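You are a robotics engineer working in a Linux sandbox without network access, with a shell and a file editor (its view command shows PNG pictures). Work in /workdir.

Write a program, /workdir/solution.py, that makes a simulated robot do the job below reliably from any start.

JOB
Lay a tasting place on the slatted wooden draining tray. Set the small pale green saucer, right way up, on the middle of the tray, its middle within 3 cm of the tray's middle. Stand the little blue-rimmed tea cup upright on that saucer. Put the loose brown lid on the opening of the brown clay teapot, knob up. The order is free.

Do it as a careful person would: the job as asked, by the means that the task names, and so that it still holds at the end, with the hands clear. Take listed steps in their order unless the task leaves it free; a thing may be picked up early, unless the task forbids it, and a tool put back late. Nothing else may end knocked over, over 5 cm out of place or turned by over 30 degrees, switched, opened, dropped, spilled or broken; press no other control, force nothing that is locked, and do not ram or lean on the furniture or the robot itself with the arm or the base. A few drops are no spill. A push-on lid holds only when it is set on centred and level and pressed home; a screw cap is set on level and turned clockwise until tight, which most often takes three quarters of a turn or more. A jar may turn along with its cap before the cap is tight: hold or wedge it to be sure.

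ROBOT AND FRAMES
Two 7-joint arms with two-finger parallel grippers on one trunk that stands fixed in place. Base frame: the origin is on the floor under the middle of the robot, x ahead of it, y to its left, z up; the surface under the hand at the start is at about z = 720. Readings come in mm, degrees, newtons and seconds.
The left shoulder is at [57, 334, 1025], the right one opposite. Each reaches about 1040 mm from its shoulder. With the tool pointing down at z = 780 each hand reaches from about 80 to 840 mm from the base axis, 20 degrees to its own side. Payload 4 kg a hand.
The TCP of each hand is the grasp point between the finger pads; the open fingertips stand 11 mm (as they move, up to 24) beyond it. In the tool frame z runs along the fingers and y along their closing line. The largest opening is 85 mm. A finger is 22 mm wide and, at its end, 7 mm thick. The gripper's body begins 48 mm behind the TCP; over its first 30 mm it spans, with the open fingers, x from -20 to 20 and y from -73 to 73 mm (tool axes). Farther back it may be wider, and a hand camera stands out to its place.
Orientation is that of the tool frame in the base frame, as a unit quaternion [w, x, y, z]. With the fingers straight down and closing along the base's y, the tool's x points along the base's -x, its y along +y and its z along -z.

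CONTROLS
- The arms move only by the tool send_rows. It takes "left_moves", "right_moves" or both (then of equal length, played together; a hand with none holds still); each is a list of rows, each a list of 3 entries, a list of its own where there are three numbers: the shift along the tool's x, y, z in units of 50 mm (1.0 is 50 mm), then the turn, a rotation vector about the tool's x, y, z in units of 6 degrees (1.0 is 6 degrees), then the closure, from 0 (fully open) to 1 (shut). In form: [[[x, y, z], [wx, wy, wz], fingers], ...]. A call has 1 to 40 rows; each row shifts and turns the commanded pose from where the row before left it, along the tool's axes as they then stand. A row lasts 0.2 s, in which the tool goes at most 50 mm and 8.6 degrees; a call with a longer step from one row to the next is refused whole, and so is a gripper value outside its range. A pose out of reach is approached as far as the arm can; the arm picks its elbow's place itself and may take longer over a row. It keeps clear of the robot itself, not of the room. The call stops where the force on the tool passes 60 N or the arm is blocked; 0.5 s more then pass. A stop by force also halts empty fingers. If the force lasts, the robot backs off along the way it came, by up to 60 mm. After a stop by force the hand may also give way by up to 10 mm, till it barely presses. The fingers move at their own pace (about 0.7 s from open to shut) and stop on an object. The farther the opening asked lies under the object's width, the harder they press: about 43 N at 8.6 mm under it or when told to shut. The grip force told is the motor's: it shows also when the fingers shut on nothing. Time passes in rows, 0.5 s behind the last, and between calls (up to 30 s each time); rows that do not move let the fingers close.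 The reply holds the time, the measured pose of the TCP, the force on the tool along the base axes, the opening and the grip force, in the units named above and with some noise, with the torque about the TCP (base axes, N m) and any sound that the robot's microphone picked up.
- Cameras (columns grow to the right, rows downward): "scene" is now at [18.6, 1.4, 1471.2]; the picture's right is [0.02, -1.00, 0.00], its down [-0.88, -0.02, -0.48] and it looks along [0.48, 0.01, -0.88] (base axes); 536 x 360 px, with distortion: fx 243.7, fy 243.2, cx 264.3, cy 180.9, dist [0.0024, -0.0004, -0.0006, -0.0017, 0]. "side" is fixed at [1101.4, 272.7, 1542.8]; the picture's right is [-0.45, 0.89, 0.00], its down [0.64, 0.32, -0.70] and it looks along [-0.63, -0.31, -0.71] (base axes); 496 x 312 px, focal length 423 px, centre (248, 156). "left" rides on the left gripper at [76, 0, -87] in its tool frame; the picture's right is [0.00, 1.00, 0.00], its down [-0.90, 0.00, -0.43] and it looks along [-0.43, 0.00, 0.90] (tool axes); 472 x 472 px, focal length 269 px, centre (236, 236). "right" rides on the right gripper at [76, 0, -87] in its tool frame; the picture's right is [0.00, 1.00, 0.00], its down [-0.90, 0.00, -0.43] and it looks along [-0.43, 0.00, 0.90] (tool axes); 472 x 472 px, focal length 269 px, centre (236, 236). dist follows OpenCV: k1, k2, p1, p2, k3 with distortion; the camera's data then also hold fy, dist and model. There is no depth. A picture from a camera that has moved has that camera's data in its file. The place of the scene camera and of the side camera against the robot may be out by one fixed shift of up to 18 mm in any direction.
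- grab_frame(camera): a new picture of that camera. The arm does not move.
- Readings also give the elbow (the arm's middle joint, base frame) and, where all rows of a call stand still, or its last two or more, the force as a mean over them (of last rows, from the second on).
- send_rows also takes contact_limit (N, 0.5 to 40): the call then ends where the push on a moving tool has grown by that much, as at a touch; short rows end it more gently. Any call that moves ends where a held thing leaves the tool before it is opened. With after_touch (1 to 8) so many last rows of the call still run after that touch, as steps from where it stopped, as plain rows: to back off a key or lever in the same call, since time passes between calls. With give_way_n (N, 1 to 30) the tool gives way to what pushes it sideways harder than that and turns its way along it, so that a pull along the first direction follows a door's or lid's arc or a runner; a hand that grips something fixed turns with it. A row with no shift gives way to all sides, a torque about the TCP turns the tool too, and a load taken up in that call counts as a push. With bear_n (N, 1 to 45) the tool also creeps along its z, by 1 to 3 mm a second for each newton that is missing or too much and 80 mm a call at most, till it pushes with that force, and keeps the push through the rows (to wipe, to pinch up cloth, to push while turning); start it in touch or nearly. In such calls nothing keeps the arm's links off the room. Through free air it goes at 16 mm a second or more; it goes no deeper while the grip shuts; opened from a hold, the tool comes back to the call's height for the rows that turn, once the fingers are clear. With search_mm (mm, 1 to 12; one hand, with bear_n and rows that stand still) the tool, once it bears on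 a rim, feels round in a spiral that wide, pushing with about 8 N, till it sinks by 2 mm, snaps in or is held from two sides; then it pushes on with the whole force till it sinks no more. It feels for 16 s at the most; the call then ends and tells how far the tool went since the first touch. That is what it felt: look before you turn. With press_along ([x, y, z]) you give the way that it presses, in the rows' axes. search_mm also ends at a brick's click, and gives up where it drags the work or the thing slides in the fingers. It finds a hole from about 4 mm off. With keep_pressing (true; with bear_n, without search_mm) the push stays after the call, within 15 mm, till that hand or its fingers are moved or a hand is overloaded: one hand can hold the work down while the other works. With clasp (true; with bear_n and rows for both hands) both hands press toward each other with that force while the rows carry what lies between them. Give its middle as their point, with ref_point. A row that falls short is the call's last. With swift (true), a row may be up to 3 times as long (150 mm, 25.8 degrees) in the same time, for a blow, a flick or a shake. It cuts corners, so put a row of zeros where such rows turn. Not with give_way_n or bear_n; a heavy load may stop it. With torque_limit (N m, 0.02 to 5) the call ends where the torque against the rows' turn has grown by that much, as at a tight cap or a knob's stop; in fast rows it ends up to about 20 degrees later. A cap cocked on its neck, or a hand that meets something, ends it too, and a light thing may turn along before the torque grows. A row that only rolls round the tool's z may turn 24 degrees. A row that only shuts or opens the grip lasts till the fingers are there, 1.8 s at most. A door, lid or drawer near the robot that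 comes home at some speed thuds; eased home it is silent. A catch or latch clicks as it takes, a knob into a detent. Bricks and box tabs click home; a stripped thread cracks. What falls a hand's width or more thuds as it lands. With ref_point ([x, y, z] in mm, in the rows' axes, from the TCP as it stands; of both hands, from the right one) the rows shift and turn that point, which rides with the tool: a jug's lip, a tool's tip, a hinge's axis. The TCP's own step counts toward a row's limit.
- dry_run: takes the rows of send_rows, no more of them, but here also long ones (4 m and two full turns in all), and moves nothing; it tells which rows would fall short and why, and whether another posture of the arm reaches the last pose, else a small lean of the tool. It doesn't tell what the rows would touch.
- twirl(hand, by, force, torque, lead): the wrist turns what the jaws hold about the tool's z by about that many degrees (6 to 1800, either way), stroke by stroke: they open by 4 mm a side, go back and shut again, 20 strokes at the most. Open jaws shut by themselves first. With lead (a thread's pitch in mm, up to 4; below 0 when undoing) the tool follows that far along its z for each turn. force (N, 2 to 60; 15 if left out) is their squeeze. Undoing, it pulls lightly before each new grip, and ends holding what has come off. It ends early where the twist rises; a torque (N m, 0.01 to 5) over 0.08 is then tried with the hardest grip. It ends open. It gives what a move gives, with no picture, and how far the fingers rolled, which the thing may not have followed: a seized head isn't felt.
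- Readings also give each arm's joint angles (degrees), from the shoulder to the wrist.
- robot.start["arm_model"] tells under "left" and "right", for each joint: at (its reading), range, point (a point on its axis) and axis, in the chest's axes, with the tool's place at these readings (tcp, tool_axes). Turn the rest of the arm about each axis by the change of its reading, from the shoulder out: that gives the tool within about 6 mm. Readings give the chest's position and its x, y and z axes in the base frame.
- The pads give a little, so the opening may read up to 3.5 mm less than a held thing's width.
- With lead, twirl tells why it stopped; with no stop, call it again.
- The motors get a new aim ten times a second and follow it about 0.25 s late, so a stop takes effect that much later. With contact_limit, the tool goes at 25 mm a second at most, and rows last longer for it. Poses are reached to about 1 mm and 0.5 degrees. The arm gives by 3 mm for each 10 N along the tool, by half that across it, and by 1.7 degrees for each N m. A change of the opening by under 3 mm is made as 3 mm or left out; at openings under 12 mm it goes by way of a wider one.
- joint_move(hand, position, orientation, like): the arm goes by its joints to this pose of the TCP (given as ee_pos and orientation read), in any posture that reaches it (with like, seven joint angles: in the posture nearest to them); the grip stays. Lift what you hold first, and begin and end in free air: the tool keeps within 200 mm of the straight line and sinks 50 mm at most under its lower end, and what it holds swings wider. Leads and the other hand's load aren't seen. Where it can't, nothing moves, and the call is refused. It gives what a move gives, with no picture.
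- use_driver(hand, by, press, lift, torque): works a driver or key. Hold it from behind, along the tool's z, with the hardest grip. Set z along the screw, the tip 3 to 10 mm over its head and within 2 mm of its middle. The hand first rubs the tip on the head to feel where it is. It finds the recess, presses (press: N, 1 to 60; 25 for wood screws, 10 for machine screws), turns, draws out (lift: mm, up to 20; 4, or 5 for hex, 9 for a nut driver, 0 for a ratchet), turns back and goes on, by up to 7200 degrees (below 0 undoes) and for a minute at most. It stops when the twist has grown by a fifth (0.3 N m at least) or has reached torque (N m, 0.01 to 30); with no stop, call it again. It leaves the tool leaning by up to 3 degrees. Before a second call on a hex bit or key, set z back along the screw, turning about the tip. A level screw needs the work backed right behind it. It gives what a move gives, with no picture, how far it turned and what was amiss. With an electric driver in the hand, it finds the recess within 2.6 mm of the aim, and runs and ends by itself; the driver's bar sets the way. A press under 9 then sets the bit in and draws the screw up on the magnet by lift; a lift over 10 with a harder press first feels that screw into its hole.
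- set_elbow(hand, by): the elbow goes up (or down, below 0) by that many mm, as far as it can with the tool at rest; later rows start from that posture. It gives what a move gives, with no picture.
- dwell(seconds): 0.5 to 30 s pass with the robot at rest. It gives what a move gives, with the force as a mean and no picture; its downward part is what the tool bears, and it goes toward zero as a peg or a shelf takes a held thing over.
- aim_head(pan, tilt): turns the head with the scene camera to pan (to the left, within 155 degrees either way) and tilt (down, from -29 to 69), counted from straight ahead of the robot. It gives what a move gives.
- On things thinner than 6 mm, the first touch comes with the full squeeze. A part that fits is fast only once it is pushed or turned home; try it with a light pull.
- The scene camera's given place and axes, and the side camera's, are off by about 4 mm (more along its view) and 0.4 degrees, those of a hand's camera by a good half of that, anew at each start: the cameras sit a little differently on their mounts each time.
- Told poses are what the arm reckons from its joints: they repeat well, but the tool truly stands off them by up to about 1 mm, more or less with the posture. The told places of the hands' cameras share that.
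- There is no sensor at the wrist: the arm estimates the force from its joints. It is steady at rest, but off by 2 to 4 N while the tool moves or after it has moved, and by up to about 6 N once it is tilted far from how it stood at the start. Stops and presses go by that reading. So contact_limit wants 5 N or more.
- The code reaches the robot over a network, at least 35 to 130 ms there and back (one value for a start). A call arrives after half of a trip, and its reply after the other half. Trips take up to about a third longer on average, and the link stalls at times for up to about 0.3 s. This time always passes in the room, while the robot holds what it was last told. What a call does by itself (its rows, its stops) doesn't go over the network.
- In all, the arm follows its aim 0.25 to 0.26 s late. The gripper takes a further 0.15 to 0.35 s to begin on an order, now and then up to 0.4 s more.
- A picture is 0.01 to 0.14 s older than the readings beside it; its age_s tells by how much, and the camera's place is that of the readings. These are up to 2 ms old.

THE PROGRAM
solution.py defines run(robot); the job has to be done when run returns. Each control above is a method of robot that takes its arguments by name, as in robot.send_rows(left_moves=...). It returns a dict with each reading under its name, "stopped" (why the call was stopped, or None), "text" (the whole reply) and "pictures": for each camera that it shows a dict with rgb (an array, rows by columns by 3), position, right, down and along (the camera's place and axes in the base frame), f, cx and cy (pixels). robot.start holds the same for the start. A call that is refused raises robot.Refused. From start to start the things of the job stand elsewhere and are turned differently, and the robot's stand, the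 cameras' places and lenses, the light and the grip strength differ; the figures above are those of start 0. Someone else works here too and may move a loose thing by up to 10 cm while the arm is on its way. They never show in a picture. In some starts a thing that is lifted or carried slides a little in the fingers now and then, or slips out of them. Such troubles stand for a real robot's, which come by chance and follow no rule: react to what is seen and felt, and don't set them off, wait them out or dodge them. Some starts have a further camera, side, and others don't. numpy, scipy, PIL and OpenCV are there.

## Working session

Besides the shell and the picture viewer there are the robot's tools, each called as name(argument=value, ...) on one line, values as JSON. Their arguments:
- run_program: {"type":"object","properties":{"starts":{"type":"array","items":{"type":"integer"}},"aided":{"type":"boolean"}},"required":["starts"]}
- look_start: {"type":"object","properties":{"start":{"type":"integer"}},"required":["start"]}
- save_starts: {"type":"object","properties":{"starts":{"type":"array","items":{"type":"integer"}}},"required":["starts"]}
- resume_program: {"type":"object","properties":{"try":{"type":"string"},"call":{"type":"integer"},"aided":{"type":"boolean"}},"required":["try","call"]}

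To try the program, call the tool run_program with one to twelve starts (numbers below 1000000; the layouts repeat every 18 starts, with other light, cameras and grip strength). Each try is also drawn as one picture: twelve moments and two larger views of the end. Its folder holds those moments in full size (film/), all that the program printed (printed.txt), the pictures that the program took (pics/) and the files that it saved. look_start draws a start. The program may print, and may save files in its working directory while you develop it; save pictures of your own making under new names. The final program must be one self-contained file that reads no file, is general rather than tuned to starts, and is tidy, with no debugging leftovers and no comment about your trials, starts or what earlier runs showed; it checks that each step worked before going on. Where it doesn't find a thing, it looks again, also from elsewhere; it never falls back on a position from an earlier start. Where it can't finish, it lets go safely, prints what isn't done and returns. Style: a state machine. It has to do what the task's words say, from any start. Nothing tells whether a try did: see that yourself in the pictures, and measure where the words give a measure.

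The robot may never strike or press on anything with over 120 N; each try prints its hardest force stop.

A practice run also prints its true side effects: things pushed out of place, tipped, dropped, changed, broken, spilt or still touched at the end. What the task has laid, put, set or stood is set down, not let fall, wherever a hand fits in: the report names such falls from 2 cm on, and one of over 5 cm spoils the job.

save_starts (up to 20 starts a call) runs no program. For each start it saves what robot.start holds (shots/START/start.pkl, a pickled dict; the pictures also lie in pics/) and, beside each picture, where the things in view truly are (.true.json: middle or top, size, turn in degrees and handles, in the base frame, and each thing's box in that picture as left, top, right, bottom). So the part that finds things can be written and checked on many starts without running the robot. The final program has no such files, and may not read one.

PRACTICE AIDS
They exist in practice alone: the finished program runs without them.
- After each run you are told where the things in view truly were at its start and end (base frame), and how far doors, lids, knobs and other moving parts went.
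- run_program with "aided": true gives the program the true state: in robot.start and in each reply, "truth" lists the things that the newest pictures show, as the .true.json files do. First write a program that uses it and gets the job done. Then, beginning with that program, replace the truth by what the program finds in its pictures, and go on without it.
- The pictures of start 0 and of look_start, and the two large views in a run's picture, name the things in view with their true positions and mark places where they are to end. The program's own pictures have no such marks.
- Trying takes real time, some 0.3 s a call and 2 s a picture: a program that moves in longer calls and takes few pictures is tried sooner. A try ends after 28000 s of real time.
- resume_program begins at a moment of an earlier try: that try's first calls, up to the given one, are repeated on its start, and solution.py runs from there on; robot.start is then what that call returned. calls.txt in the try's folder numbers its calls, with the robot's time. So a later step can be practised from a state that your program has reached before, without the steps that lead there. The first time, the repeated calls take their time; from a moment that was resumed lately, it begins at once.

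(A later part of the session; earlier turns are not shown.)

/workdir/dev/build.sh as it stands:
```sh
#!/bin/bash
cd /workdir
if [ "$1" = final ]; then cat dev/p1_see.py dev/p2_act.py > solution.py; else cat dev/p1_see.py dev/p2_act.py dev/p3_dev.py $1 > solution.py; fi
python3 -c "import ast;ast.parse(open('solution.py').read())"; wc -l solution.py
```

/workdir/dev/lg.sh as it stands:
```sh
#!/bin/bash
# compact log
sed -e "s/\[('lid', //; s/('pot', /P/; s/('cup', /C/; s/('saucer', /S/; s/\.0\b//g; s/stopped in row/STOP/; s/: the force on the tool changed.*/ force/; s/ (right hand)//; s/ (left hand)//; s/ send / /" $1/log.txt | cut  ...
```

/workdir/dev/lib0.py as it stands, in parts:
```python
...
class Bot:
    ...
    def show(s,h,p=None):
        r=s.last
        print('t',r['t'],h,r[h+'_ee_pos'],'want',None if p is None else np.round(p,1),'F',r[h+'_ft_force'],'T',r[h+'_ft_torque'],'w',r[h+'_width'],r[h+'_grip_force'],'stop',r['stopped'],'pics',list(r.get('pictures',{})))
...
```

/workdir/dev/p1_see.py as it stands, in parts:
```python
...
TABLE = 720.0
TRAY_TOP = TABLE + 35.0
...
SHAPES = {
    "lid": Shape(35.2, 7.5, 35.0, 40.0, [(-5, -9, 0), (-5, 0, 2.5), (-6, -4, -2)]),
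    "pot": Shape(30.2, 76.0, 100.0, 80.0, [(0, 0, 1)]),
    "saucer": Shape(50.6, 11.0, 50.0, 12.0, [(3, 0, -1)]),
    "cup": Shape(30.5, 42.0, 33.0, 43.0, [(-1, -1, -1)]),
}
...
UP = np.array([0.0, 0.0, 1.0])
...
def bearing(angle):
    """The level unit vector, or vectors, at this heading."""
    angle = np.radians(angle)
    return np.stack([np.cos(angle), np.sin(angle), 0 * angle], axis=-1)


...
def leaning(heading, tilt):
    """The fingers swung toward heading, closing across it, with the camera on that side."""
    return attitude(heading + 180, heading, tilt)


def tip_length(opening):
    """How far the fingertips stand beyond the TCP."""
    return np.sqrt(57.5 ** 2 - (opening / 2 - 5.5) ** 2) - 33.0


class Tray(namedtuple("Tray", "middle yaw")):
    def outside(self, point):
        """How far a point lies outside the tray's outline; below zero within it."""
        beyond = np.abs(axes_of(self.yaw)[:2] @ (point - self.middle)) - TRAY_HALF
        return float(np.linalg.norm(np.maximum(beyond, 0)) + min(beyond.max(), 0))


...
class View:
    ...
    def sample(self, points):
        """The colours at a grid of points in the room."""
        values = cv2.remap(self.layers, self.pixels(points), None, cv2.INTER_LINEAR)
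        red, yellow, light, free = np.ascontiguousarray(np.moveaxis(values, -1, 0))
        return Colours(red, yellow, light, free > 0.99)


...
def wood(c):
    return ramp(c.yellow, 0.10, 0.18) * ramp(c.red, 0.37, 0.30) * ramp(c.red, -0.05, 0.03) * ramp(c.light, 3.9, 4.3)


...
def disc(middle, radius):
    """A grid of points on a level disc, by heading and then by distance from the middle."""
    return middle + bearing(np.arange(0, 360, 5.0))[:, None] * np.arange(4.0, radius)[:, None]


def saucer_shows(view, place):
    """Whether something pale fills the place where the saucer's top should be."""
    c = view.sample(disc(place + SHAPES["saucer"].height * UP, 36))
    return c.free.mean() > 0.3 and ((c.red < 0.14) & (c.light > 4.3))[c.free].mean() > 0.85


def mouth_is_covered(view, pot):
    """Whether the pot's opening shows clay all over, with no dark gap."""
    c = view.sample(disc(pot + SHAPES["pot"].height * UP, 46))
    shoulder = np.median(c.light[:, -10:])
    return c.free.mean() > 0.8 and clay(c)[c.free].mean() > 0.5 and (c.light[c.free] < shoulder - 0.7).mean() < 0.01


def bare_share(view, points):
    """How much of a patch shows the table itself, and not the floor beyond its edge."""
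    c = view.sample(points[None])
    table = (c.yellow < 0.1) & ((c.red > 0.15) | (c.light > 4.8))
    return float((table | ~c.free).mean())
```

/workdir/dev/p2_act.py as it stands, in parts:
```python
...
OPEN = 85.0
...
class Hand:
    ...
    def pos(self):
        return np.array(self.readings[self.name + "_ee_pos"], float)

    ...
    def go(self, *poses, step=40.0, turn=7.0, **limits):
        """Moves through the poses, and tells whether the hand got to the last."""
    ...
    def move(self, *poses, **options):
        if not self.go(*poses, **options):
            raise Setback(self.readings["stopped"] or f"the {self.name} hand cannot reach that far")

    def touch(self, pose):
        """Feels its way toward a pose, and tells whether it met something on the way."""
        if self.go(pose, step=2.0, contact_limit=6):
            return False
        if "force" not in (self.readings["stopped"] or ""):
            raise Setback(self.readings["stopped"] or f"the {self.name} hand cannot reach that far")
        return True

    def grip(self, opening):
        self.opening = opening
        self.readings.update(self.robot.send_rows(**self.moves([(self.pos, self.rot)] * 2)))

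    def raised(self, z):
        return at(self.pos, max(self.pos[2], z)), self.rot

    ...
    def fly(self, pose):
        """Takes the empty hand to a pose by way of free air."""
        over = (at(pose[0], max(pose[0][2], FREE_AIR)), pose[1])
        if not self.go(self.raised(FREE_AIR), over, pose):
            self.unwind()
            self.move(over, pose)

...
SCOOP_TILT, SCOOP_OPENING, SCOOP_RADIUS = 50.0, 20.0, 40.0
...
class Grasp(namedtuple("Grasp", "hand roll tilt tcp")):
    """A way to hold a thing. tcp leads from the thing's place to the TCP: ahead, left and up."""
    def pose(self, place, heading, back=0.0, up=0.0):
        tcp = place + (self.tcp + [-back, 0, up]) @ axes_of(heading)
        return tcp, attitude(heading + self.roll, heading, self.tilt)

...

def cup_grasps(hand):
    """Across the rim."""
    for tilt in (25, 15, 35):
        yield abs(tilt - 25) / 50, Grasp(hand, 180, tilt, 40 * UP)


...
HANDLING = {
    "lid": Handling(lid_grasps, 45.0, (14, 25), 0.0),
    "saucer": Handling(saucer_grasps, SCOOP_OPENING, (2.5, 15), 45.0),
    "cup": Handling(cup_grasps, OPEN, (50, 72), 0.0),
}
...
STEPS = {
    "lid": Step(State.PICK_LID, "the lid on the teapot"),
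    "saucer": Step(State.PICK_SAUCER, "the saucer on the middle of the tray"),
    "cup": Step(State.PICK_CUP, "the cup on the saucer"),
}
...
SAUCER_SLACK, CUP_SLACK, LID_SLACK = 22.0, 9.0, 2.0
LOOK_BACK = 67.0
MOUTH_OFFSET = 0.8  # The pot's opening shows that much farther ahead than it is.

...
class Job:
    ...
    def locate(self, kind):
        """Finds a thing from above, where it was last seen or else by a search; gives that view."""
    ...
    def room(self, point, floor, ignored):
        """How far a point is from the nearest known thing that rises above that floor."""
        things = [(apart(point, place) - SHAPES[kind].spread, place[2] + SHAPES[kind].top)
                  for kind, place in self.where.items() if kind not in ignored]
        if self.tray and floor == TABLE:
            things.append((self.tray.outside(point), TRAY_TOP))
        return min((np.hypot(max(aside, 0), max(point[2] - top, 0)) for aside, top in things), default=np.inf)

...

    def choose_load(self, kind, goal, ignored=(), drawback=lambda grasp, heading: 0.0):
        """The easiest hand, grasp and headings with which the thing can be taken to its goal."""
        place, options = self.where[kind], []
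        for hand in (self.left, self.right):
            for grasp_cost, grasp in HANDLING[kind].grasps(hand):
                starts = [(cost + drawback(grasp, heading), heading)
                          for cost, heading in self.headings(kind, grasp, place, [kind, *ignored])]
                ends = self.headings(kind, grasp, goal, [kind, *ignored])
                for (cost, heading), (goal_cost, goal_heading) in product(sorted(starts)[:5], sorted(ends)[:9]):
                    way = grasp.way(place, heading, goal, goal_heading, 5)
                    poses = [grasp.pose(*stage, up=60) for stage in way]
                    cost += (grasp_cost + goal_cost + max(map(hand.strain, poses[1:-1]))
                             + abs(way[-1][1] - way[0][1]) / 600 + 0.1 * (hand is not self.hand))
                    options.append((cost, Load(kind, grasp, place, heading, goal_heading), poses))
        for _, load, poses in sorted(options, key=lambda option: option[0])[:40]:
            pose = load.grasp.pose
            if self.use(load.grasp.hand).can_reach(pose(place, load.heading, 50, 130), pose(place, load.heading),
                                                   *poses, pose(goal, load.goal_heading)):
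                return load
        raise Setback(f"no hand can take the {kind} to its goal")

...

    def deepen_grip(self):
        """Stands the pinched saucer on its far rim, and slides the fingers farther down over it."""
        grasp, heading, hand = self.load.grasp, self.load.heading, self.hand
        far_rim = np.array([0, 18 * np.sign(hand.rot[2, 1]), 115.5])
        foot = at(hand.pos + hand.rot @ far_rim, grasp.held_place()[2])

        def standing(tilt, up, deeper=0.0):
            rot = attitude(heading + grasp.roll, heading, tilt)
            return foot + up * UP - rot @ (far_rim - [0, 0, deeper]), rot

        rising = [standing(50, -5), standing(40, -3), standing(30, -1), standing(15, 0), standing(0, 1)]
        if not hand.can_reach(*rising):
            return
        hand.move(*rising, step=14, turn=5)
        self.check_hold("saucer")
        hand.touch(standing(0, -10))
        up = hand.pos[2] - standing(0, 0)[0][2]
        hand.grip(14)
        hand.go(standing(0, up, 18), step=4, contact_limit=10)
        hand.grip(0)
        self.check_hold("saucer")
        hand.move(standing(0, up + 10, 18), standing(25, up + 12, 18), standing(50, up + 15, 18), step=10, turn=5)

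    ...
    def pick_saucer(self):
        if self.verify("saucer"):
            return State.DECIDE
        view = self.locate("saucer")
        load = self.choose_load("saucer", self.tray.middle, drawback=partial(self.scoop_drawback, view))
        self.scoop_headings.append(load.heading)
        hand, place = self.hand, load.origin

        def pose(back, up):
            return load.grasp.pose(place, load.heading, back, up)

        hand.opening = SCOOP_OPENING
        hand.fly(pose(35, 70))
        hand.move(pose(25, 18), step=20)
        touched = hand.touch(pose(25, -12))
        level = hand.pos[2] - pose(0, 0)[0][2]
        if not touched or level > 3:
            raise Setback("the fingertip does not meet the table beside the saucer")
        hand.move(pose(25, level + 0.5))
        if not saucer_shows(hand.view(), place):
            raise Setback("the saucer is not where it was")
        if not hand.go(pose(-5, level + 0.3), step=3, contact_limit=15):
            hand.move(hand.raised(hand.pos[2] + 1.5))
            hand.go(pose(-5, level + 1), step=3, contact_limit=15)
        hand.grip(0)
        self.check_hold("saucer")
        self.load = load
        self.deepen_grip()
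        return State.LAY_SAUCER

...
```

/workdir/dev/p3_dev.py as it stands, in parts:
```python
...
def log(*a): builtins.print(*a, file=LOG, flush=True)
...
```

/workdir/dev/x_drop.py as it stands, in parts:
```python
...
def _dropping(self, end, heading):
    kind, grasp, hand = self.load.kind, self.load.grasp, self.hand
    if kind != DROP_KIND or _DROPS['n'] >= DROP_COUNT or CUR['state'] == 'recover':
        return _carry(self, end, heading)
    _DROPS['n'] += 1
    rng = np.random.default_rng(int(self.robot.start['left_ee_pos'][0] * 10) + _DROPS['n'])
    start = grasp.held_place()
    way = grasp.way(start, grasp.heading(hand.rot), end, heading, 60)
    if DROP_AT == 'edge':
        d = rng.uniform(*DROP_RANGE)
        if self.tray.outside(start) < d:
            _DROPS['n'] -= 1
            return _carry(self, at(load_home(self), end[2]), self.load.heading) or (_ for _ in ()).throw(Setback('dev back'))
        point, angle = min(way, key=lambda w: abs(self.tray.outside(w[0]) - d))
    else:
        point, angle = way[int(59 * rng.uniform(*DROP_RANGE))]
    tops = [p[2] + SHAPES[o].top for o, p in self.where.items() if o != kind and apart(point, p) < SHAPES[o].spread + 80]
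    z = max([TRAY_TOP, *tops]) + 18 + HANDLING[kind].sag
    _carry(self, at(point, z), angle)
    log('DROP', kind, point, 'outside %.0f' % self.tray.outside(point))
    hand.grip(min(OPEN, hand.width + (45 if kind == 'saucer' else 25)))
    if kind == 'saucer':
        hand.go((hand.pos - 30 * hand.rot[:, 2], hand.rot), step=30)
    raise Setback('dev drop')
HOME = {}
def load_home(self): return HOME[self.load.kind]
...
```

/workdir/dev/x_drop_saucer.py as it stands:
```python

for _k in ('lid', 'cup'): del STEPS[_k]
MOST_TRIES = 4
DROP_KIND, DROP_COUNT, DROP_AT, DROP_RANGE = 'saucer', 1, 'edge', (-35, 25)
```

View /tmp/m.png

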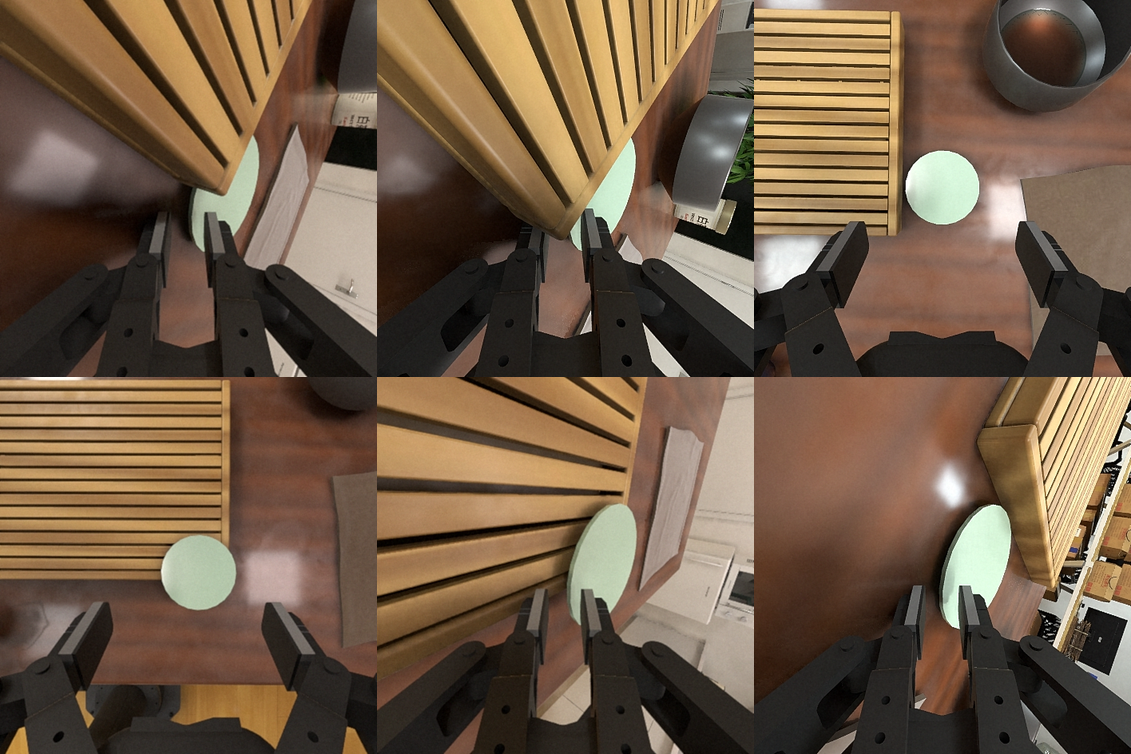

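```bash
cd /workdir && python3 - <<'E'
p='dev/p2_act.py'; s=open(p).read()
s=s.replace('''def cup_grasps(hand):''','''def sliding_grasps(hand):
    """The fingertips pressed on the saucer's top."""
    for tilt in (0, 15, 30):
        tips = tip_length(SCOOP_OPENING) * leaning(0, tilt)[:, 2]
        yield tilt / 30, Grasp(hand, 180, tilt, SHAPES["saucer"].height * UP - tips)


def cup_grasps(hand):''')
s=s.replace('''    def choose_load(self, kind, goal, ignored=(), drawback=lambda grasp, heading: 0.0):''','''    def choose_load(self, kind, goal, ignored=(), grasps=None, drawback=lambda grasp, heading: 0.0):''')
s=s.replace("for grasp_cost, grasp in HANDLING[kind].grasps(hand):","for grasp_cost, grasp in (grasps or HANDLING[kind].grasps)(hand):")
s=s.replace('''    def deepen_grip(self):''','''    def slide_saucer(self, view):
        """Slides the saucer away from the tray's edge, where there is no room to scoop it up."""
        place = self.where["saucer"]

        def appeal(heading):
            end = place + SLIDE * bearing(heading)
            if place[2] == TRAY_TOP:
                return -self.tray.outside(end)
            front = end + 55 * bearing(heading + np.arange(-70.0, 71.0, 10.0))
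            return self.room(end, TABLE, ["saucer"]) + 100 * bare_share(view, front)

        shift = SLIDE * bearing(max(range(0, 360, 15), key=appeal))
        _, grasp, _, heading, _ = self.choose_load("saucer", place + shift, grasps=sliding_grasps)
        hand = self.hand
        hand.opening = SCOOP_OPENING
        hand.fly(grasp.pose(place, heading, up=40))
        if hand.touch(grasp.pose(place, heading, up=-9)):
            hand.go((hand.pos + shift, hand.rot), step=6, bear_n=7)
            self.where["saucer"] = place + shift
        hand.move(hand.raised(hand.pos[2] + 50), step=15)

    def deepen_grip(self):''')
s=s.replace('''        view = self.locate("saucer")
        load =''','''        view = self.locate("saucer")
        if abs(self.tray.outside(self.where["saucer"])) < SLIDE + 5:
            self.slide_saucer(view)
            view = self.locate("saucer")
        load =''')
s=s.replace("LOOK_BACK = 67.0\n","LOOK_BACK, SLIDE = 67.0, 55.0\n")
open(p,'w').write(s)
p='dev/p1_see.py'; s=open(p).read()
old=s[s.index('def saucer_shows'):s.index('def mouth_is_covered')]
new='''def saucer_shows(view, place):
    """Whether something pale fills the place where the saucer's top should be, as far as the tray lets it show."""
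    c = view.sample(disc(place + SHAPES["saucer"].height * UP, 36))
    shows = c.free & (wood(c) < 0.3)
    return shows.mean() > 0.3 and ((c.red < 0.14) & (c.light > 4.3))[shows].mean() > 0.85


'''
s=s.replace(old,new)
open(p,'w').write(s)
E
cat dev/ev6.py dev/data.py; sed -i 's/MOST_TRIES = 4/MOST_TRIES = 6/; s/(-35, 25)/(-25, 15)/' dev/x_drop_saucer.py; dev/build.sh "dev/x_drop.py dev/x_drop_saucer.py"
```

```text
import sys; sys.path.insert(0,'dev')
from ev3 import *
import collections
rows=collections.defaultdict(dict)
for pat in sys.argv[1:]:
  for n,x in runs(pat,['pick_lid','seat_lid']):
    r=x['read']; h=x['cam']; v=view(n,x); run=n.split('/')[0]
    R=Rotation.from_quat(r[h+'_orientation'],scalar_first=True).as_matrix(); p=np.array(r[h+'_ee_pos'])
    hd=heading_of(R[:,0]); A=axes_of(hd)
    if x['tag']=='pick_lid' and 830<p[2]<842:
        c=true_xy(x,'lid'); m,sh=trace(v,'lid',at(c,727.5)); rows[run]['lid']=A@(m-at(c,727.5))
    if x['tag']=='seat_lid' and r[h+'_width']<30:
        c=true_xy(x,'pot'); m,sh=trace(v,'pot',at(c,796)); rows[run]['pot']=A@(m-at(c,796))
        c=true_xy(x,'lid'); rows[run]['inhand']=A@(p-c)
        m,sh=trace(v,'lid',c-12.5*UP); rows[run]['held']=A@(m-(c-12.5*UP)); rows[run]['tilt']=x['truth']['teapot lid']['tilt']
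D=[]
for k,r in rows.items():
    if len(r)==5: print(k,r['lid'],r['pot'],r['held'],r['inhand'],r['tilt']); D.append([*(r['pot']-r['lid']),*(r['pot']-r['held'])])
D=np.array(D); np.set_printoptions(precision=2); print(D.mean(0),D.std(0))
import pickle,glob,json,os,numpy as np
def shots():
    for d in sorted(glob.glob('/workdir/shots/*'),key=lambda s:int(s.split('/')[-1])):
        s=pickle.load(open(d+'/start.pkl','rb')); th={}
        for f in glob.glob(d+'/pics/*.true.json'):
            for t in json.load(open(f))['things']: th[t['name']]={**th.get(t['name'],{}),**t}
        for c,p in s['pictures'].items():
            yield d.split('/')[-1]+':'+c,{'pic':p,'truth':th,'cam':c,'read':s,'tag':'start'}
def runs(pat='00[67]_*',tags=None):
    for f in sorted(glob.glob('/workdir/runs/'+pat+'/*.pkl')):
        tag=os.path.basename(f)[:-4].split('_',1)[1]
        if tags and tag not in tags: continue
        x=pickle.load(open(f,'rb')); x['tag']=tag
        yield f[14:-4],x
def bearing(d): return np.array([np.cos(np.radians(d)),np.sin(np.radians(d))])
def true_xy(x,kind):
    n={'lid':'teapot lid','pot':'clay teapot','cup':'tea cup','saucer':'saucer','tray':'slatted tea tray'}[kind]
    t=x['truth'].get(n)
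    if not t or 'centre' not in t: return None
    c=np.array(t['centre'],float)
    if kind=='pot': c[:2]+=3.3*bearing(t['yaw'])
    return c
1193 solution.py
```

run_program(starts=[214,215,220,219,222,223,224,225,226,229], aided=true)

```text
start 214: the program ran to its end; ended at 167 s after 81 calls; force stops 0; side effects: none; picture: runs/020_start214/film.png
truly, at the start (base frame, mm): saucer middle [480.0, -278.0, 726.0], turned -138.0 degrees; slatted tea tray top top [710.0, -100.0, 755.0], turned -90.0 degrees; tea cup middle [491.0, 62.0, 741.0], turned 41.0 degrees; teapot lid middle [655.0, 183.0, 740.0], turned 114.0 degrees; clay teapot middle [723.0, 436.0, 760.0], turned -179.0 degrees; leaf dish middle [790.0, 270.0, 738.0], turned -90.0 degrees; slatted tea tray middle [710.0, -100.0, 737.0], turned -90.0 degrees
truly, at the end (base frame, mm): saucer middle [705.0, -104.0, 761.0], turned 170.0 degrees; slatted tea tray top top [710.0, -100.0, 755.0], turned -90.0 degrees; tea cup middle [491.0, 62.0, 741.0], turned 41.0 degrees; teapot lid middle [655.0, 183.0, 740.0], turned 114.0 degrees; clay teapot middle [723.0, 436.0, 760.0], turned -179.0 degrees; tea cloth middle [612.0, -621.0, 723.0], its own corners [[464.0, -500.0, 723.0], [488.0, -759.0, 724.0], [750.0, -738.0, 724.0], [726.0, -480.0, 726.0]], 100% lying open
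LAY_SAUCER: dev drop

start 215: the program ran to its end; ended at 166 s after 73 calls; force stops 0; side effects: none; picture: runs/020_start215/film.png
truly, at the start (base frame, mm): saucer middle [347.0, -373.0, 726.0], turned -61.0 degrees; slatted tea tray top top [587.0, -150.0, 755.0], turned -90.0 degrees; tea cup middle [376.0, -185.0, 741.0], turned 9.0 degrees; teapot lid middle [363.0, -11.0, 740.0], turned -152.0 degrees; clay teapot middle [383.0, 280.0, 760.0], turned -118.0 degrees; slop bowl middle [790.0, -550.0, 760.0], turned -90.0 degrees; slatted tea tray middle [587.0, -150.0, 737.0], turned -90.0 degrees; tea cloth middle [512.0, -671.0, 723.0], its own corners [[364.0, -550.0, 723.0], [388.0, -809.0, 724.0], [650.0, -789.0, 724.0], [626.0, -530.0, 726.0]], 100% lying open; leaf dish middle [667.0, 220.0, 738.0], turned -90.0 degrees
truly, at the end (base frame, mm): saucer middle [580.0, -156.0, 761.0], turned -89.0 degrees; slatted tea tray top top [587.0, -150.0, 755.0], turned -90.0 degrees; tea cup middle [376.0, -185.0, 741.0], turned 9.0 degrees; teapot lid middle [363.0, -11.0, 740.0], turned -152.0 degrees; clay teapot middle [383.0, 280.0, 760.0], turned -118.0 degrees; tea cloth middle [512.0, -671.0, 723.0], its own corners [[364.0, -550.0, 723.0], [388.0, -809.0, 724.0], [650.0, -789.0, 724.0], [626.0, -530.0, 726.0]], 100% lying open
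LAY_SAUCER: dev drop

start 220: the program ran to its end; ended at 152 s after 72 calls; force stops 0; side effects: none; picture: runs/020_start220/film.png
truly, at the start (base frame, mm): saucer middle [638.0, -403.0, 726.0], turned 28.0 degrees; slatted tea tray top top [746.0, -100.0, 755.0], turned -90.0 degrees; tea cup middle [406.0, -122.0, 741.0], turned -158.0 degrees; teapot lid middle [429.0, 46.0, 740.0], turned 83.0 degrees; clay teapot middle [608.0, 341.0, 760.0], turned -139.0 degrees; leaf dish middle [826.0, 270.0, 738.0], turned -90.0 degrees; slatted tea tray middle [746.0, -100.0, 737.0], turned -90.0 degrees
truly, at the end (base frame, mm): saucer middle [737.0, -97.0, 761.0], turned 10.0 degrees; slatted tea tray top top [746.0, -100.0, 755.0], turned -90.0 degrees; tea cup middle [406.0, -122.0, 741.0], turned -158.0 degrees; teapot lid middle [429.0, 46.0, 740.0], turned 83.0 degrees; clay teapot middle [608.0, 341.0, 760.0], turned -139.0 degrees; tea cloth middle [562.0, -621.0, 723.0], its own corners [[414.0, -500.0, 723.0], [438.0, -759.0, 724.0], [700.0, -739.0, 724.0], [676.0, -480.0, 726.0]], 100% lying open
LAY_SAUCER: dev drop
PICK_SAUCER: the right hand cannot reach that far

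start 219: the program ran to its end; ended at 174 s after 85 calls; force stops 0; side effects: none; picture: runs/020_start219/film.png
truly, at the start (base frame, mm): saucer middle [449.0, -335.0, 726.0], turned 99.0 degrees; slatted tea tray top top [700.0, -231.0, 755.0], turned -90.0 degrees; tea cup middle [471.0, -452.0, 741.0], turned 96.0 degrees; teapot lid middle [471.0, -75.0, 740.0], turned 10.0 degrees; clay teapot middle [495.0, 321.0, 760.0], turned -94.0 degrees; leaf dish middle [780.0, 139.0, 738.0], turned -90.0 degrees; tea cloth middle [562.0, -671.0, 723.0], its own corners [[414.0, -550.0, 723.0], [438.0, -809.0, 724.0], [700.0, -789.0, 724.0], [676.0, -530.0, 726.0]], 100% lying open; slatted tea tray middle [700.0, -231.0, 737.0], turned -90.0 degrees
truly, at the end (base frame, mm): saucer middle [696.0, -226.0, 761.0], turned 48.0 degrees; slatted tea tray top top [700.0, -231.0, 755.0], turned -90.0 degrees; tea cup middle [471.0, -452.0, 741.0], turned 96.0 degrees; teapot lid middle [471.0, -75.0, 740.0], turned 10.0 degrees; clay teapot middle [495.0, 321.0, 760.0], turned -94.0 degrees; tea cloth middle [562.0, -671.0, 723.0], its own corners [[414.0, -550.0, 723.0], [438.0, -809.0, 724.0], [700.0, -789.0, 724.0], [676.0, -530.0, 726.0]], 100% lying open
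PICK_SAUCER: stopped in row 5 (right hand): the held thing left the tool; the commanded pose is now the measured one
LAY_SAUCER: dev drop

start 222: the program ran to its end; ended at 161 s after 83 calls; force stops 0; side effects: none; picture: runs/020_start222/film.png
truly, at the start (base frame, mm): saucer middle [494.0, -316.0, 726.0], turned -24.0 degrees; slatted tea tray top top [787.0, -50.0, 755.0], turned -90.0 degrees; tea cup middle [487.0, -86.0, 741.0], turned -34.0 degrees; teapot lid middle [487.0, 271.0, 740.0], turned -95.0 degrees; clay teapot middle [729.0, 421.0, 760.0], turned -88.0 degrees; leaf dish middle [867.0, 320.0, 738.0], turned -90.0 degrees
truly, at the end (base frame, mm): saucer middle [781.0, -49.0, 761.0], turned -41.0 degrees; slatted tea tray top top [787.0, -50.0, 755.0], turned -90.0 degrees; tea cup middle [487.0, -86.0, 741.0], turned -34.0 degrees; teapot lid middle [487.0, 271.0, 740.0], turned -95.0 degrees; clay teapot middle [729.0, 421.0, 760.0], turned -88.0 degrees; tea cloth middle [612.0, -571.0, 723.0], its own corners [[464.0, -450.0, 723.0], [488.0, -709.0, 724.0], [750.0, -689.0, 724.0], [726.0, -430.0, 726.0]], 100% lying open
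LAY_SAUCER: dev drop

start 223: the program ran to its end; ended at 148 s after 71 calls; force stops 0; side effects: none; picture: runs/020_start223/film.png
truly, at the start (base frame, mm): saucer middle [447.0, -379.0, 726.0], turned -84.0 degrees; slatted tea tray top top [742.0, -150.0, 755.0], turned -90.0 degrees; tea cup middle [446.0, -55.0, 741.0], turned 113.0 degrees; teapot lid middle [416.0, 184.0, 740.0], turned 148.0 degrees; clay teapot middle [583.0, 278.0, 760.0], turned -59.0 degrees; slatted tea tray middle [742.0, -150.0, 737.0], turned -90.0 degrees; leaf dish middle [822.0, 220.0, 738.0], turned -90.0 degrees
truly, at the end (base frame, mm): saucer middle [738.0, -152.0, 761.0], turned -112.0 degrees; slatted tea tray top top [742.0, -150.0, 755.0], turned -90.0 degrees; tea cup middle [446.0, -55.0, 741.0], turned 113.0 degrees; teapot lid middle [416.0, 184.0, 740.0], turned 148.0 degrees; clay teapot middle [583.0, 278.0, 760.0], turned -59.0 degrees; tea cloth middle [562.0, -671.0, 723.0], its own corners [[414.0, -550.0, 723.0], [438.0, -809.0, 724.0], [700.0, -788.0, 724.0], [676.0, -530.0, 726.0]], 100% lying open
LAY_SAUCER: dev drop

start 224: the program ran to its end; ended at 245 s after 119 calls; force stops 0; side effects: none; picture: runs/020_start224/film.png
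truly, at the start (base frame, mm): saucer middle [450.0, -294.0, 726.0], turned -42.0 degrees; slatted tea tray top top [739.0, -100.0, 755.0], turned -90.0 degrees; tea cup middle [496.0, 101.0, 741.0], turned -12.0 degrees; teapot lid middle [512.0, 6.0, 740.0], turned 86.0 degrees; clay teapot middle [461.0, 268.0, 760.0], turned -136.0 degrees; slatted tea tray middle [739.0, -100.0, 737.0], turned -90.0 degrees; leaf dish middle [819.0, 270.0, 738.0], turned -90.0 degrees
truly, at the end (base frame, mm): saucer middle [730.0, -97.0, 761.0], turned 28.0 degrees; slatted tea tray top top [739.0, -100.0, 755.0], turned -90.0 degrees; tea cup middle [496.0, 101.0, 741.0], turned -12.0 degrees; teapot lid middle [512.0, 6.0, 740.0], turned 86.0 degrees; clay teapot middle [461.0, 268.0, 760.0], turned -136.0 degrees; tea cloth middle [562.0, -621.0, 723.0], its own corners [[414.0, -500.0, 723.0], [438.0, -759.0, 724.0], [700.0, -739.0, 724.0], [676.0, -480.0, 726.0]], 100% lying open
LAY_SAUCER: dev drop
LAY_SAUCER: stopped in row 9 (right hand): the held thing left the tool; the commanded pose is now the measured one
PICK_SAUCER: stopped in row 13 (right hand): the held thing left the tool; the commanded pose is now the measured one

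start 225: the program ran to its end; ended at 180 s after 84 calls; force stops 0; side effects: none; picture: runs/020_start225/film.png
truly, at the start (base frame, mm): saucer middle [487.0, -222.0, 726.0], turned -171.0 degrees; slatted tea tray top top [759.0, -50.0, 755.0], turned -90.0 degrees; tea cup middle [474.0, -25.0, 741.0], turned -156.0 degrees; teapot lid middle [389.0, 182.0, 740.0], turned 163.0 degrees; clay teapot middle [561.0, 444.0, 760.0], turned 16.0 degrees
truly, at the end (base frame, mm): saucer middle [754.0, -52.0, 761.0], turned -70.0 degrees; slatted tea tray top top [759.0, -50.0, 755.0], turned -90.0 degrees; tea cup middle [474.0, -25.0, 741.0], turned -156.0 degrees; teapot lid middle [389.0, 182.0, 740.0], turned 163.0 degrees; clay teapot middle [561.0, 444.0, 760.0], turned 16.0 degrees; tea cloth middle [562.0, -571.0, 723.0], its own corners [[414.0, -450.0, 723.0], [438.0, -709.0, 724.0], [700.0, -689.0, 724.0], [676.0, -430.0, 726.0]], 100% lying open
PICK_SAUCER: the fingertip does not meet the table beside the saucer
LAY_SAUCER: dev drop

start 226: the program ran to its end; ended at 148 s after 71 calls; force stops 0; side effects: none; picture: runs/020_start226/film.png
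truly, at the start (base frame, mm): saucer middle [488.0, -379.0, 726.0], turned -7.0 degrees; slatted tea tray top top [754.0, -100.0, 755.0], turned -90.0 degrees; tea cup middle [400.0, 106.0, 741.0], turned -30.0 degrees; teapot lid middle [552.0, -99.0, 740.0], turned -148.0 degrees; clay teapot middle [461.0, 282.0, 760.0], turned 104.0 degrees; leaf dish middle [834.0, 270.0, 738.0], turned -90.0 degrees; slatted tea tray middle [754.0, -100.0, 737.0], turned -90.0 degrees
truly, at the end (base frame, mm): saucer middle [760.0, -100.0, 761.0], turned -98.0 degrees; slatted tea tray top top [754.0, -100.0, 755.0], turned -90.0 degrees; tea cup middle [400.0, 106.0, 741.0], turned -30.0 degrees; teapot lid middle [552.0, -99.0, 740.0], turned -148.0 degrees; clay teapot middle [461.0, 282.0, 760.0], turned 104.0 degrees; tea cloth middle [562.0, -621.0, 723.0], its own corners [[414.0, -500.0, 723.0], [438.0, -759.0, 724.0], [700.0, -739.0, 724.0], [676.0, -480.0, 726.0]], 100% lying open
LAY_SAUCER: dev drop

start 229: the program ran to its end; ended at 164 s after 75 calls; force stops 0; side effects: none; picture: runs/020_start229/film.png
truly, at the start (base frame, mm): saucer middle [465.0, -206.0, 726.0], turned -10.0 degrees; slatted tea tray top top [700.0, -8.0, 755.0], turned -90.0 degrees; tea cup middle [391.0, -7.0, 741.0], turned -137.0 degrees; teapot lid middle [498.0, 154.0, 740.0], turned -72.0 degrees; clay teapot middle [557.0, 331.0, 760.0], turned -172.0 degrees; slatted tea tray middle [700.0, -8.0, 737.0], turned -90.0 degrees; leaf dish middle [780.0, 362.0, 738.0], turned -90.0 degrees
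truly, at the end (base frame, mm): saucer middle [686.0, -4.0, 761.0], turned -1.0 degrees; slatted tea tray top top [700.0, -8.0, 755.0], turned -90.0 degrees; tea cup middle [391.0, -7.0, 741.0], turned -137.0 degrees; teapot lid middle [498.0, 154.0, 740.0], turned -72.0 degrees; clay teapot middle [557.0, 331.0, 760.0], turned -172.0 degrees; tea cloth middle [562.0, -571.0, 723.0], its own corners [[414.0, -450.0, 723.0], [438.0, -709.0, 724.0], [700.0, -689.0, 724.0], [676.0, -430.0, 726.0]], 100% lying open
LAY_SAUCER: dev drop
PICK_SAUCER: the right hand cannot reach that far
```

```bash
cd /workdir && for s in 214 215 219 220 222 223 224 225 226 229; do echo == $s; dev/lg.sh runs/020_start$s 170 | awk '/DROP/{f=1} f' | grep  "DROP\|SPOT\|LOAD\|PRINT" | cut -c1-90 | grep -v "dev drop"; done; for s in 220 229; do dev/lg.sh runs/020_start$s 250 | grep -B7 -A4 "cannot reach"; done
```

```text
== 214
DROP saucer [ 586.6 -185.1  782.6] outside -17
  SPOT saucer True [ 578.6 -196.7  755. ] ([580, -198, 761], 0) 
  LOAD saucer right roll 180 tilt 0 hd 15 13
  SPOT saucer True [ 629.4 -196.2  755. ] ([630, -197, 761], 0) 
  LOAD saucer right roll -90 tilt 50 hd 59 35
  SPOT saucer True [ 702.7 -102.9  755. ] ([705, -104, 761], 0) 
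  SPOT saucer True [ 702.8 -102.8  755. ] ([705, -104, 761], 0) 
== 215
DROP saucer [ 434.1 -280.4  775.9] outside 11
  SPOT saucer True [ 396.9 -291.   720. ] ([397, -292, 726], 0) 
  LOAD saucer left roll 180 tilt 15 hd -46 -65
  SPOT saucer True [ 371.1 -337.9  720. ] ([371, -339, 726], 0) 
  LOAD saucer right roll -90 tilt 50 hd 89 64
  SPOT saucer True [ 581.8 -154.1  755. ] ([580, -156, 761], 0) 
  SPOT saucer True [ 582.1 -153.9  755. ] ([580, -156, 761], 0) 
== 219
DROP saucer [ 578.6 -282.8  785. ] outside -19
  SPOT saucer True [ 576.3 -300.4  755. ] ([575, -302, 761], 0) 
  LOAD saucer right roll 180 tilt 0 hd 4 3
  SPOT saucer True [ 626.8 -300.8  755. ] ([626, -303, 761], 0) 
  LOAD saucer right roll -90 tilt 50 hd 93 39
  SPOT saucer True [ 697.  -224.5  755. ] ([696, -226, 761], 0) 
  SPOT saucer True [ 696.5 -224.6  755. ] ([696, -226, 761], 0) 
== 220
DROP saucer [ 674.4 -329.8  766. ] outside 15
  SPOT saucer True [ 669.7 -369.2  720. ] ([668, -370, 726], 0) 
  LOAD saucer right roll 180 tilt 0 hd -3 -8
PRINT PICK_SAUCER: the right hand cannot reach that far
  SPOT saucer True [ 671.8 -421.5  720. ] ([670, -423, 726], 0) 
  LOAD saucer right roll -90 tilt 50 hd 37 19
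  SPOT saucer True [740.  -96.1 755. ] ([737, -97, 761], 0) 
  SPOT saucer True [739.7 -95.7 755. ] ([737, -97, 761], 0) 
== 222
DROP saucer [ 663.2 -172.7  788. ] outside -13
  SPOT saucer True [ 599.3 -170.4  720. ] ([597, -172, 726], 0) 
  SPOT saucer True [ 598.7 -170.2  720. ] ([597, -172, 726], 0) 
  LOAD saucer right roll 180 tilt 0 hd 17 15
  SPOT saucer True [ 553.3 -196.9  720. ] ([551, -198, 726], 0) 
  LOAD saucer right roll -90 tilt 50 hd 90 22
  SPOT saucer True [782.2 -47.2 755. ] ([781, -49, 761], 0) 
  SPOT saucer True [782.1 -47.2 755. ] ([781, -49, 761], 0) 
== 223
DROP saucer [ 625.8 -251.   791. ] outside -21
  SPOT saucer True [ 634.1 -255.7  755. ] ([633, -254, 761], 0) 
  LOAD saucer right roll 180 tilt 0 hd 8 7
  SPOT saucer True [ 684.7 -254.8  755. ] ([684, -254, 761], 0) 
  LOAD saucer right roll -90 tilt 50 hd 82 15
  SPOT saucer True [ 739.  -152.7  755. ] ([738, -152, 761], 0) 
  SPOT saucer True [ 739.1 -152.8  755. ] ([738, -152, 761], 0) 
== 224
DROP saucer [ 589.4 -193.2  783.1] outside 11
  SPOT saucer True [ 547.  -208.7  720. ] ([549, -207, 726], 0) 
  SPOT saucer True [ 547.4 -208.4  720. ] ([549, -207, 726], 0) 
  LOAD saucer right roll 180 tilt 0 hd 14 16
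  SPOT saucer True [ 495.4 -209.   720. ] ([497, -207, 726], 0) 
  LOAD saucer right roll -90 tilt 50 hd -44 4
PRINT LAY_SAUCER: STOP 9: the held thing left the tool; the commanded pose is now the meas
  SPOT saucer True [ 646.2 -157.   755. ] ([648, -155, 761], 0) 
  SPOT saucer True [ 646.3 -157.   755. ] ([648, -155, 761], 0) 
  LOAD saucer right roll 180 tilt 0 hd 17 15
  SPOT saucer True [ 699.6 -156.2  755. ] ([701, -154, 761], 0) 
  LOAD saucer right roll -90 tilt 50 hd 90 19
PRINT PICK_SAUCER: STOP 13: the held thing left the tool; the commanded pose is now the me
  SPOT saucer True [ 699.9 -108.7  755. ] ([702, -106, 761], 0) 
  SPOT saucer True [ 699.8 -108.7  755. ] ([702, -106, 761], 0) 
  LOAD saucer right roll -90 tilt 50 hd -56 19
  SPOT saucer True [727.5 -99.6 755. ] ([730, -97, 761], 0) 
  SPOT saucer True [727.6 -99.3 755. ] ([730, -97, 761], 0) 
== 225
DROP saucer [ 611.4 -199.   784.3] outside 9
  SPOT saucer True [ 570.8 -196.2  720. ] ([569, -195, 726], 0) 
  SPOT saucer True [ 570.7 -196.4  720. ] ([569, -195, 726], 0) 
  LOAD saucer right roll 180 tilt 0 hd 15 17
  SPOT saucer True [ 518.8 -195.3  720. ] ([517, -194, 726], 0) 
  LOAD saucer right roll 90 tilt 50 hd -43 22
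  SPOT saucer True [755.6 -52.9 755. ] ([754, -52, 761], 0) 
  SPOT saucer True [755.7 -52.9 755. ] ([754, -52, 761], 0) 
== 226
DROP saucer [ 639.4 -213.5  789.4] outside -24
  SPOT saucer True [ 632.1 -217.8  755. ] ([633, -221, 761], 0) 
  LOAD saucer right roll 180 tilt 0 hd 11 10
  SPOT saucer True [ 683.9 -217.5  755. ] ([685, -221, 761], 0) 
  LOAD saucer right roll -90 tilt 50 hd 86 19
  SPOT saucer True [759.3 -96.9 755. ] ([760, -100, 761], 0) 
  SPOT saucer True [759.6 -96.7 755. ] ([760, -100, 761], 0) 
== 229
DROP saucer [ 541.2 -123.3  774.9] outside 14
  SPOT saucer True [ 507.2 -152.   720. ] ([507, -147, 726], 0) 
  SPOT saucer True [ 507.6 -152.2  720. ] ([507, -147, 726], 0) 
  LOAD saucer right roll 180 tilt 0 hd 22 25
PRINT PICK_SAUCER: the right hand cannot reach that far
  SPOT saucer True [ 455.8 -150.2  720. ] ([458, -146, 726], 0) 
  LOAD saucer left roll 90 tilt 50 hd -6 -28
  SPOT saucer True [687.   -5.5 755. ] ([686, -4, 761], 0) 
  SPOT saucer True [687.1  -5.4 755. ] ([686, -4, 761], 0) 
  PIC 38 07_pick_saucer.pkl right ([429, 46, 740], 0)), P([608, 341, 760], 0)), C([406, -122, 741], 0)), S([668, -370, 726], 0))]
  SPOT saucer True [ 669.7 -369.2  720. ] ([668, -370, 726], 0) 
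  LOAD saucer right roll 180 tilt 0 hd -3 -8
  40 right t84 [669.6, -369.9, 794.3] F [-0.4, 0.1, -0.9] w 19.6 n 8 
  41 right t89 [669.3, -369.2, 755.4] F [-0.7, -0.3, 1] w 19.6 n 24 STOP 23 force
  42 right t91 [671.2, -423.8, 755.5] F [-1.8, 0.9, 5.6] w 19.6 n 10 
  43 right t93 [670.1, -424, 799.4] F [-0.2, 0.3, -0.9] w 19.6 n 4 
PRINT PICK_SAUCER: the right hand cannot reach that far
STATE recover call 43
  44 right t94 [670.3, -424.5, 840.1] F [0.3, -0.2, -1.5] w 19.6 n 4 
STATE decide call 44
STATE pick_saucer call 44
  PIC 40 08_pick_saucer.pkl right ([498, 154, 740], 0)), P([557, 331, 760], 0)), C([391, -7, 741], 0)), S([507, -147, 726], 0))]
  SPOT saucer True [ 507.6 -152.2  720. ] ([507, -147, 726], 0) 
  LOAD saucer right roll 180 tilt 0 hd 22 25
  42 right t89 [506.9, -152.1, 795.2] F [0.9, -0.3, 1.9] w 20 n 9 
  43 right t94 [506.9, -152.8, 755] F [0.5, -1.2, 2.1] w 20 n 25 STOP 23 force
  44 right t97 [456, -151.3, 755.3] F [5, -1, 5.7] w 20 n 10 
  45 right t98 [452, -151.5, 802.1] F [-0.5, 0.6, -0.8] w 20 n 4 
PRINT PICK_SAUCER: the right hand cannot reach that far
STATE recover call 45
  46 right t99 [452.5, -151.6, 842.4] F [1.4, 0.1, -2.1] w 20 n 4 
STATE decide call 46
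STATE pick_saucer call 46
```

```bash
cd /workdir && python3 - <<'E'
p='dev/p2_act.py'; s=open(p).read()
s=s.replace("        hand.move(hand.raised(hand.pos[2] + 50), step=15)\n","        hand.go(hand.raised(hand.pos[2] + 50), step=15)\n")
open(p,'w').write(s)
p='dev/x_drop.py'; s=open(p).read()
s=s.replace("    hand.grip(min(OPEN, hand.width + (45","""    if DROP_TILT:
        a = rng.uniform(*DROP_TILT) * rng.choice([-1, 1]); log('  TILTED %.0f' % a)
        hand.go((hand.pos, hand.rot @ Rotation.from_euler('y', a, degrees=True).as_matrix()))
    hand.grip(min(OPEN, hand.width + (45""")
s=s.replace("HOME = {}","HOME = {}; DROP_TILT = None")
open(p,'w').write(s)
E
cat > dev/x_drop_cup.py <<'E'

del STEPS['lid']
MOST_TRIES = 5
DROP_KIND, DROP_COUNT, DROP_AT, DROP_RANGE, DROP_TILT = 'cup', 1, 'share', (0.0, 1.0), (15, 40)
E
dev/build.sh "dev/x_drop.py dev/x_drop_cup.py"
```

```text
1196 solution.py
```

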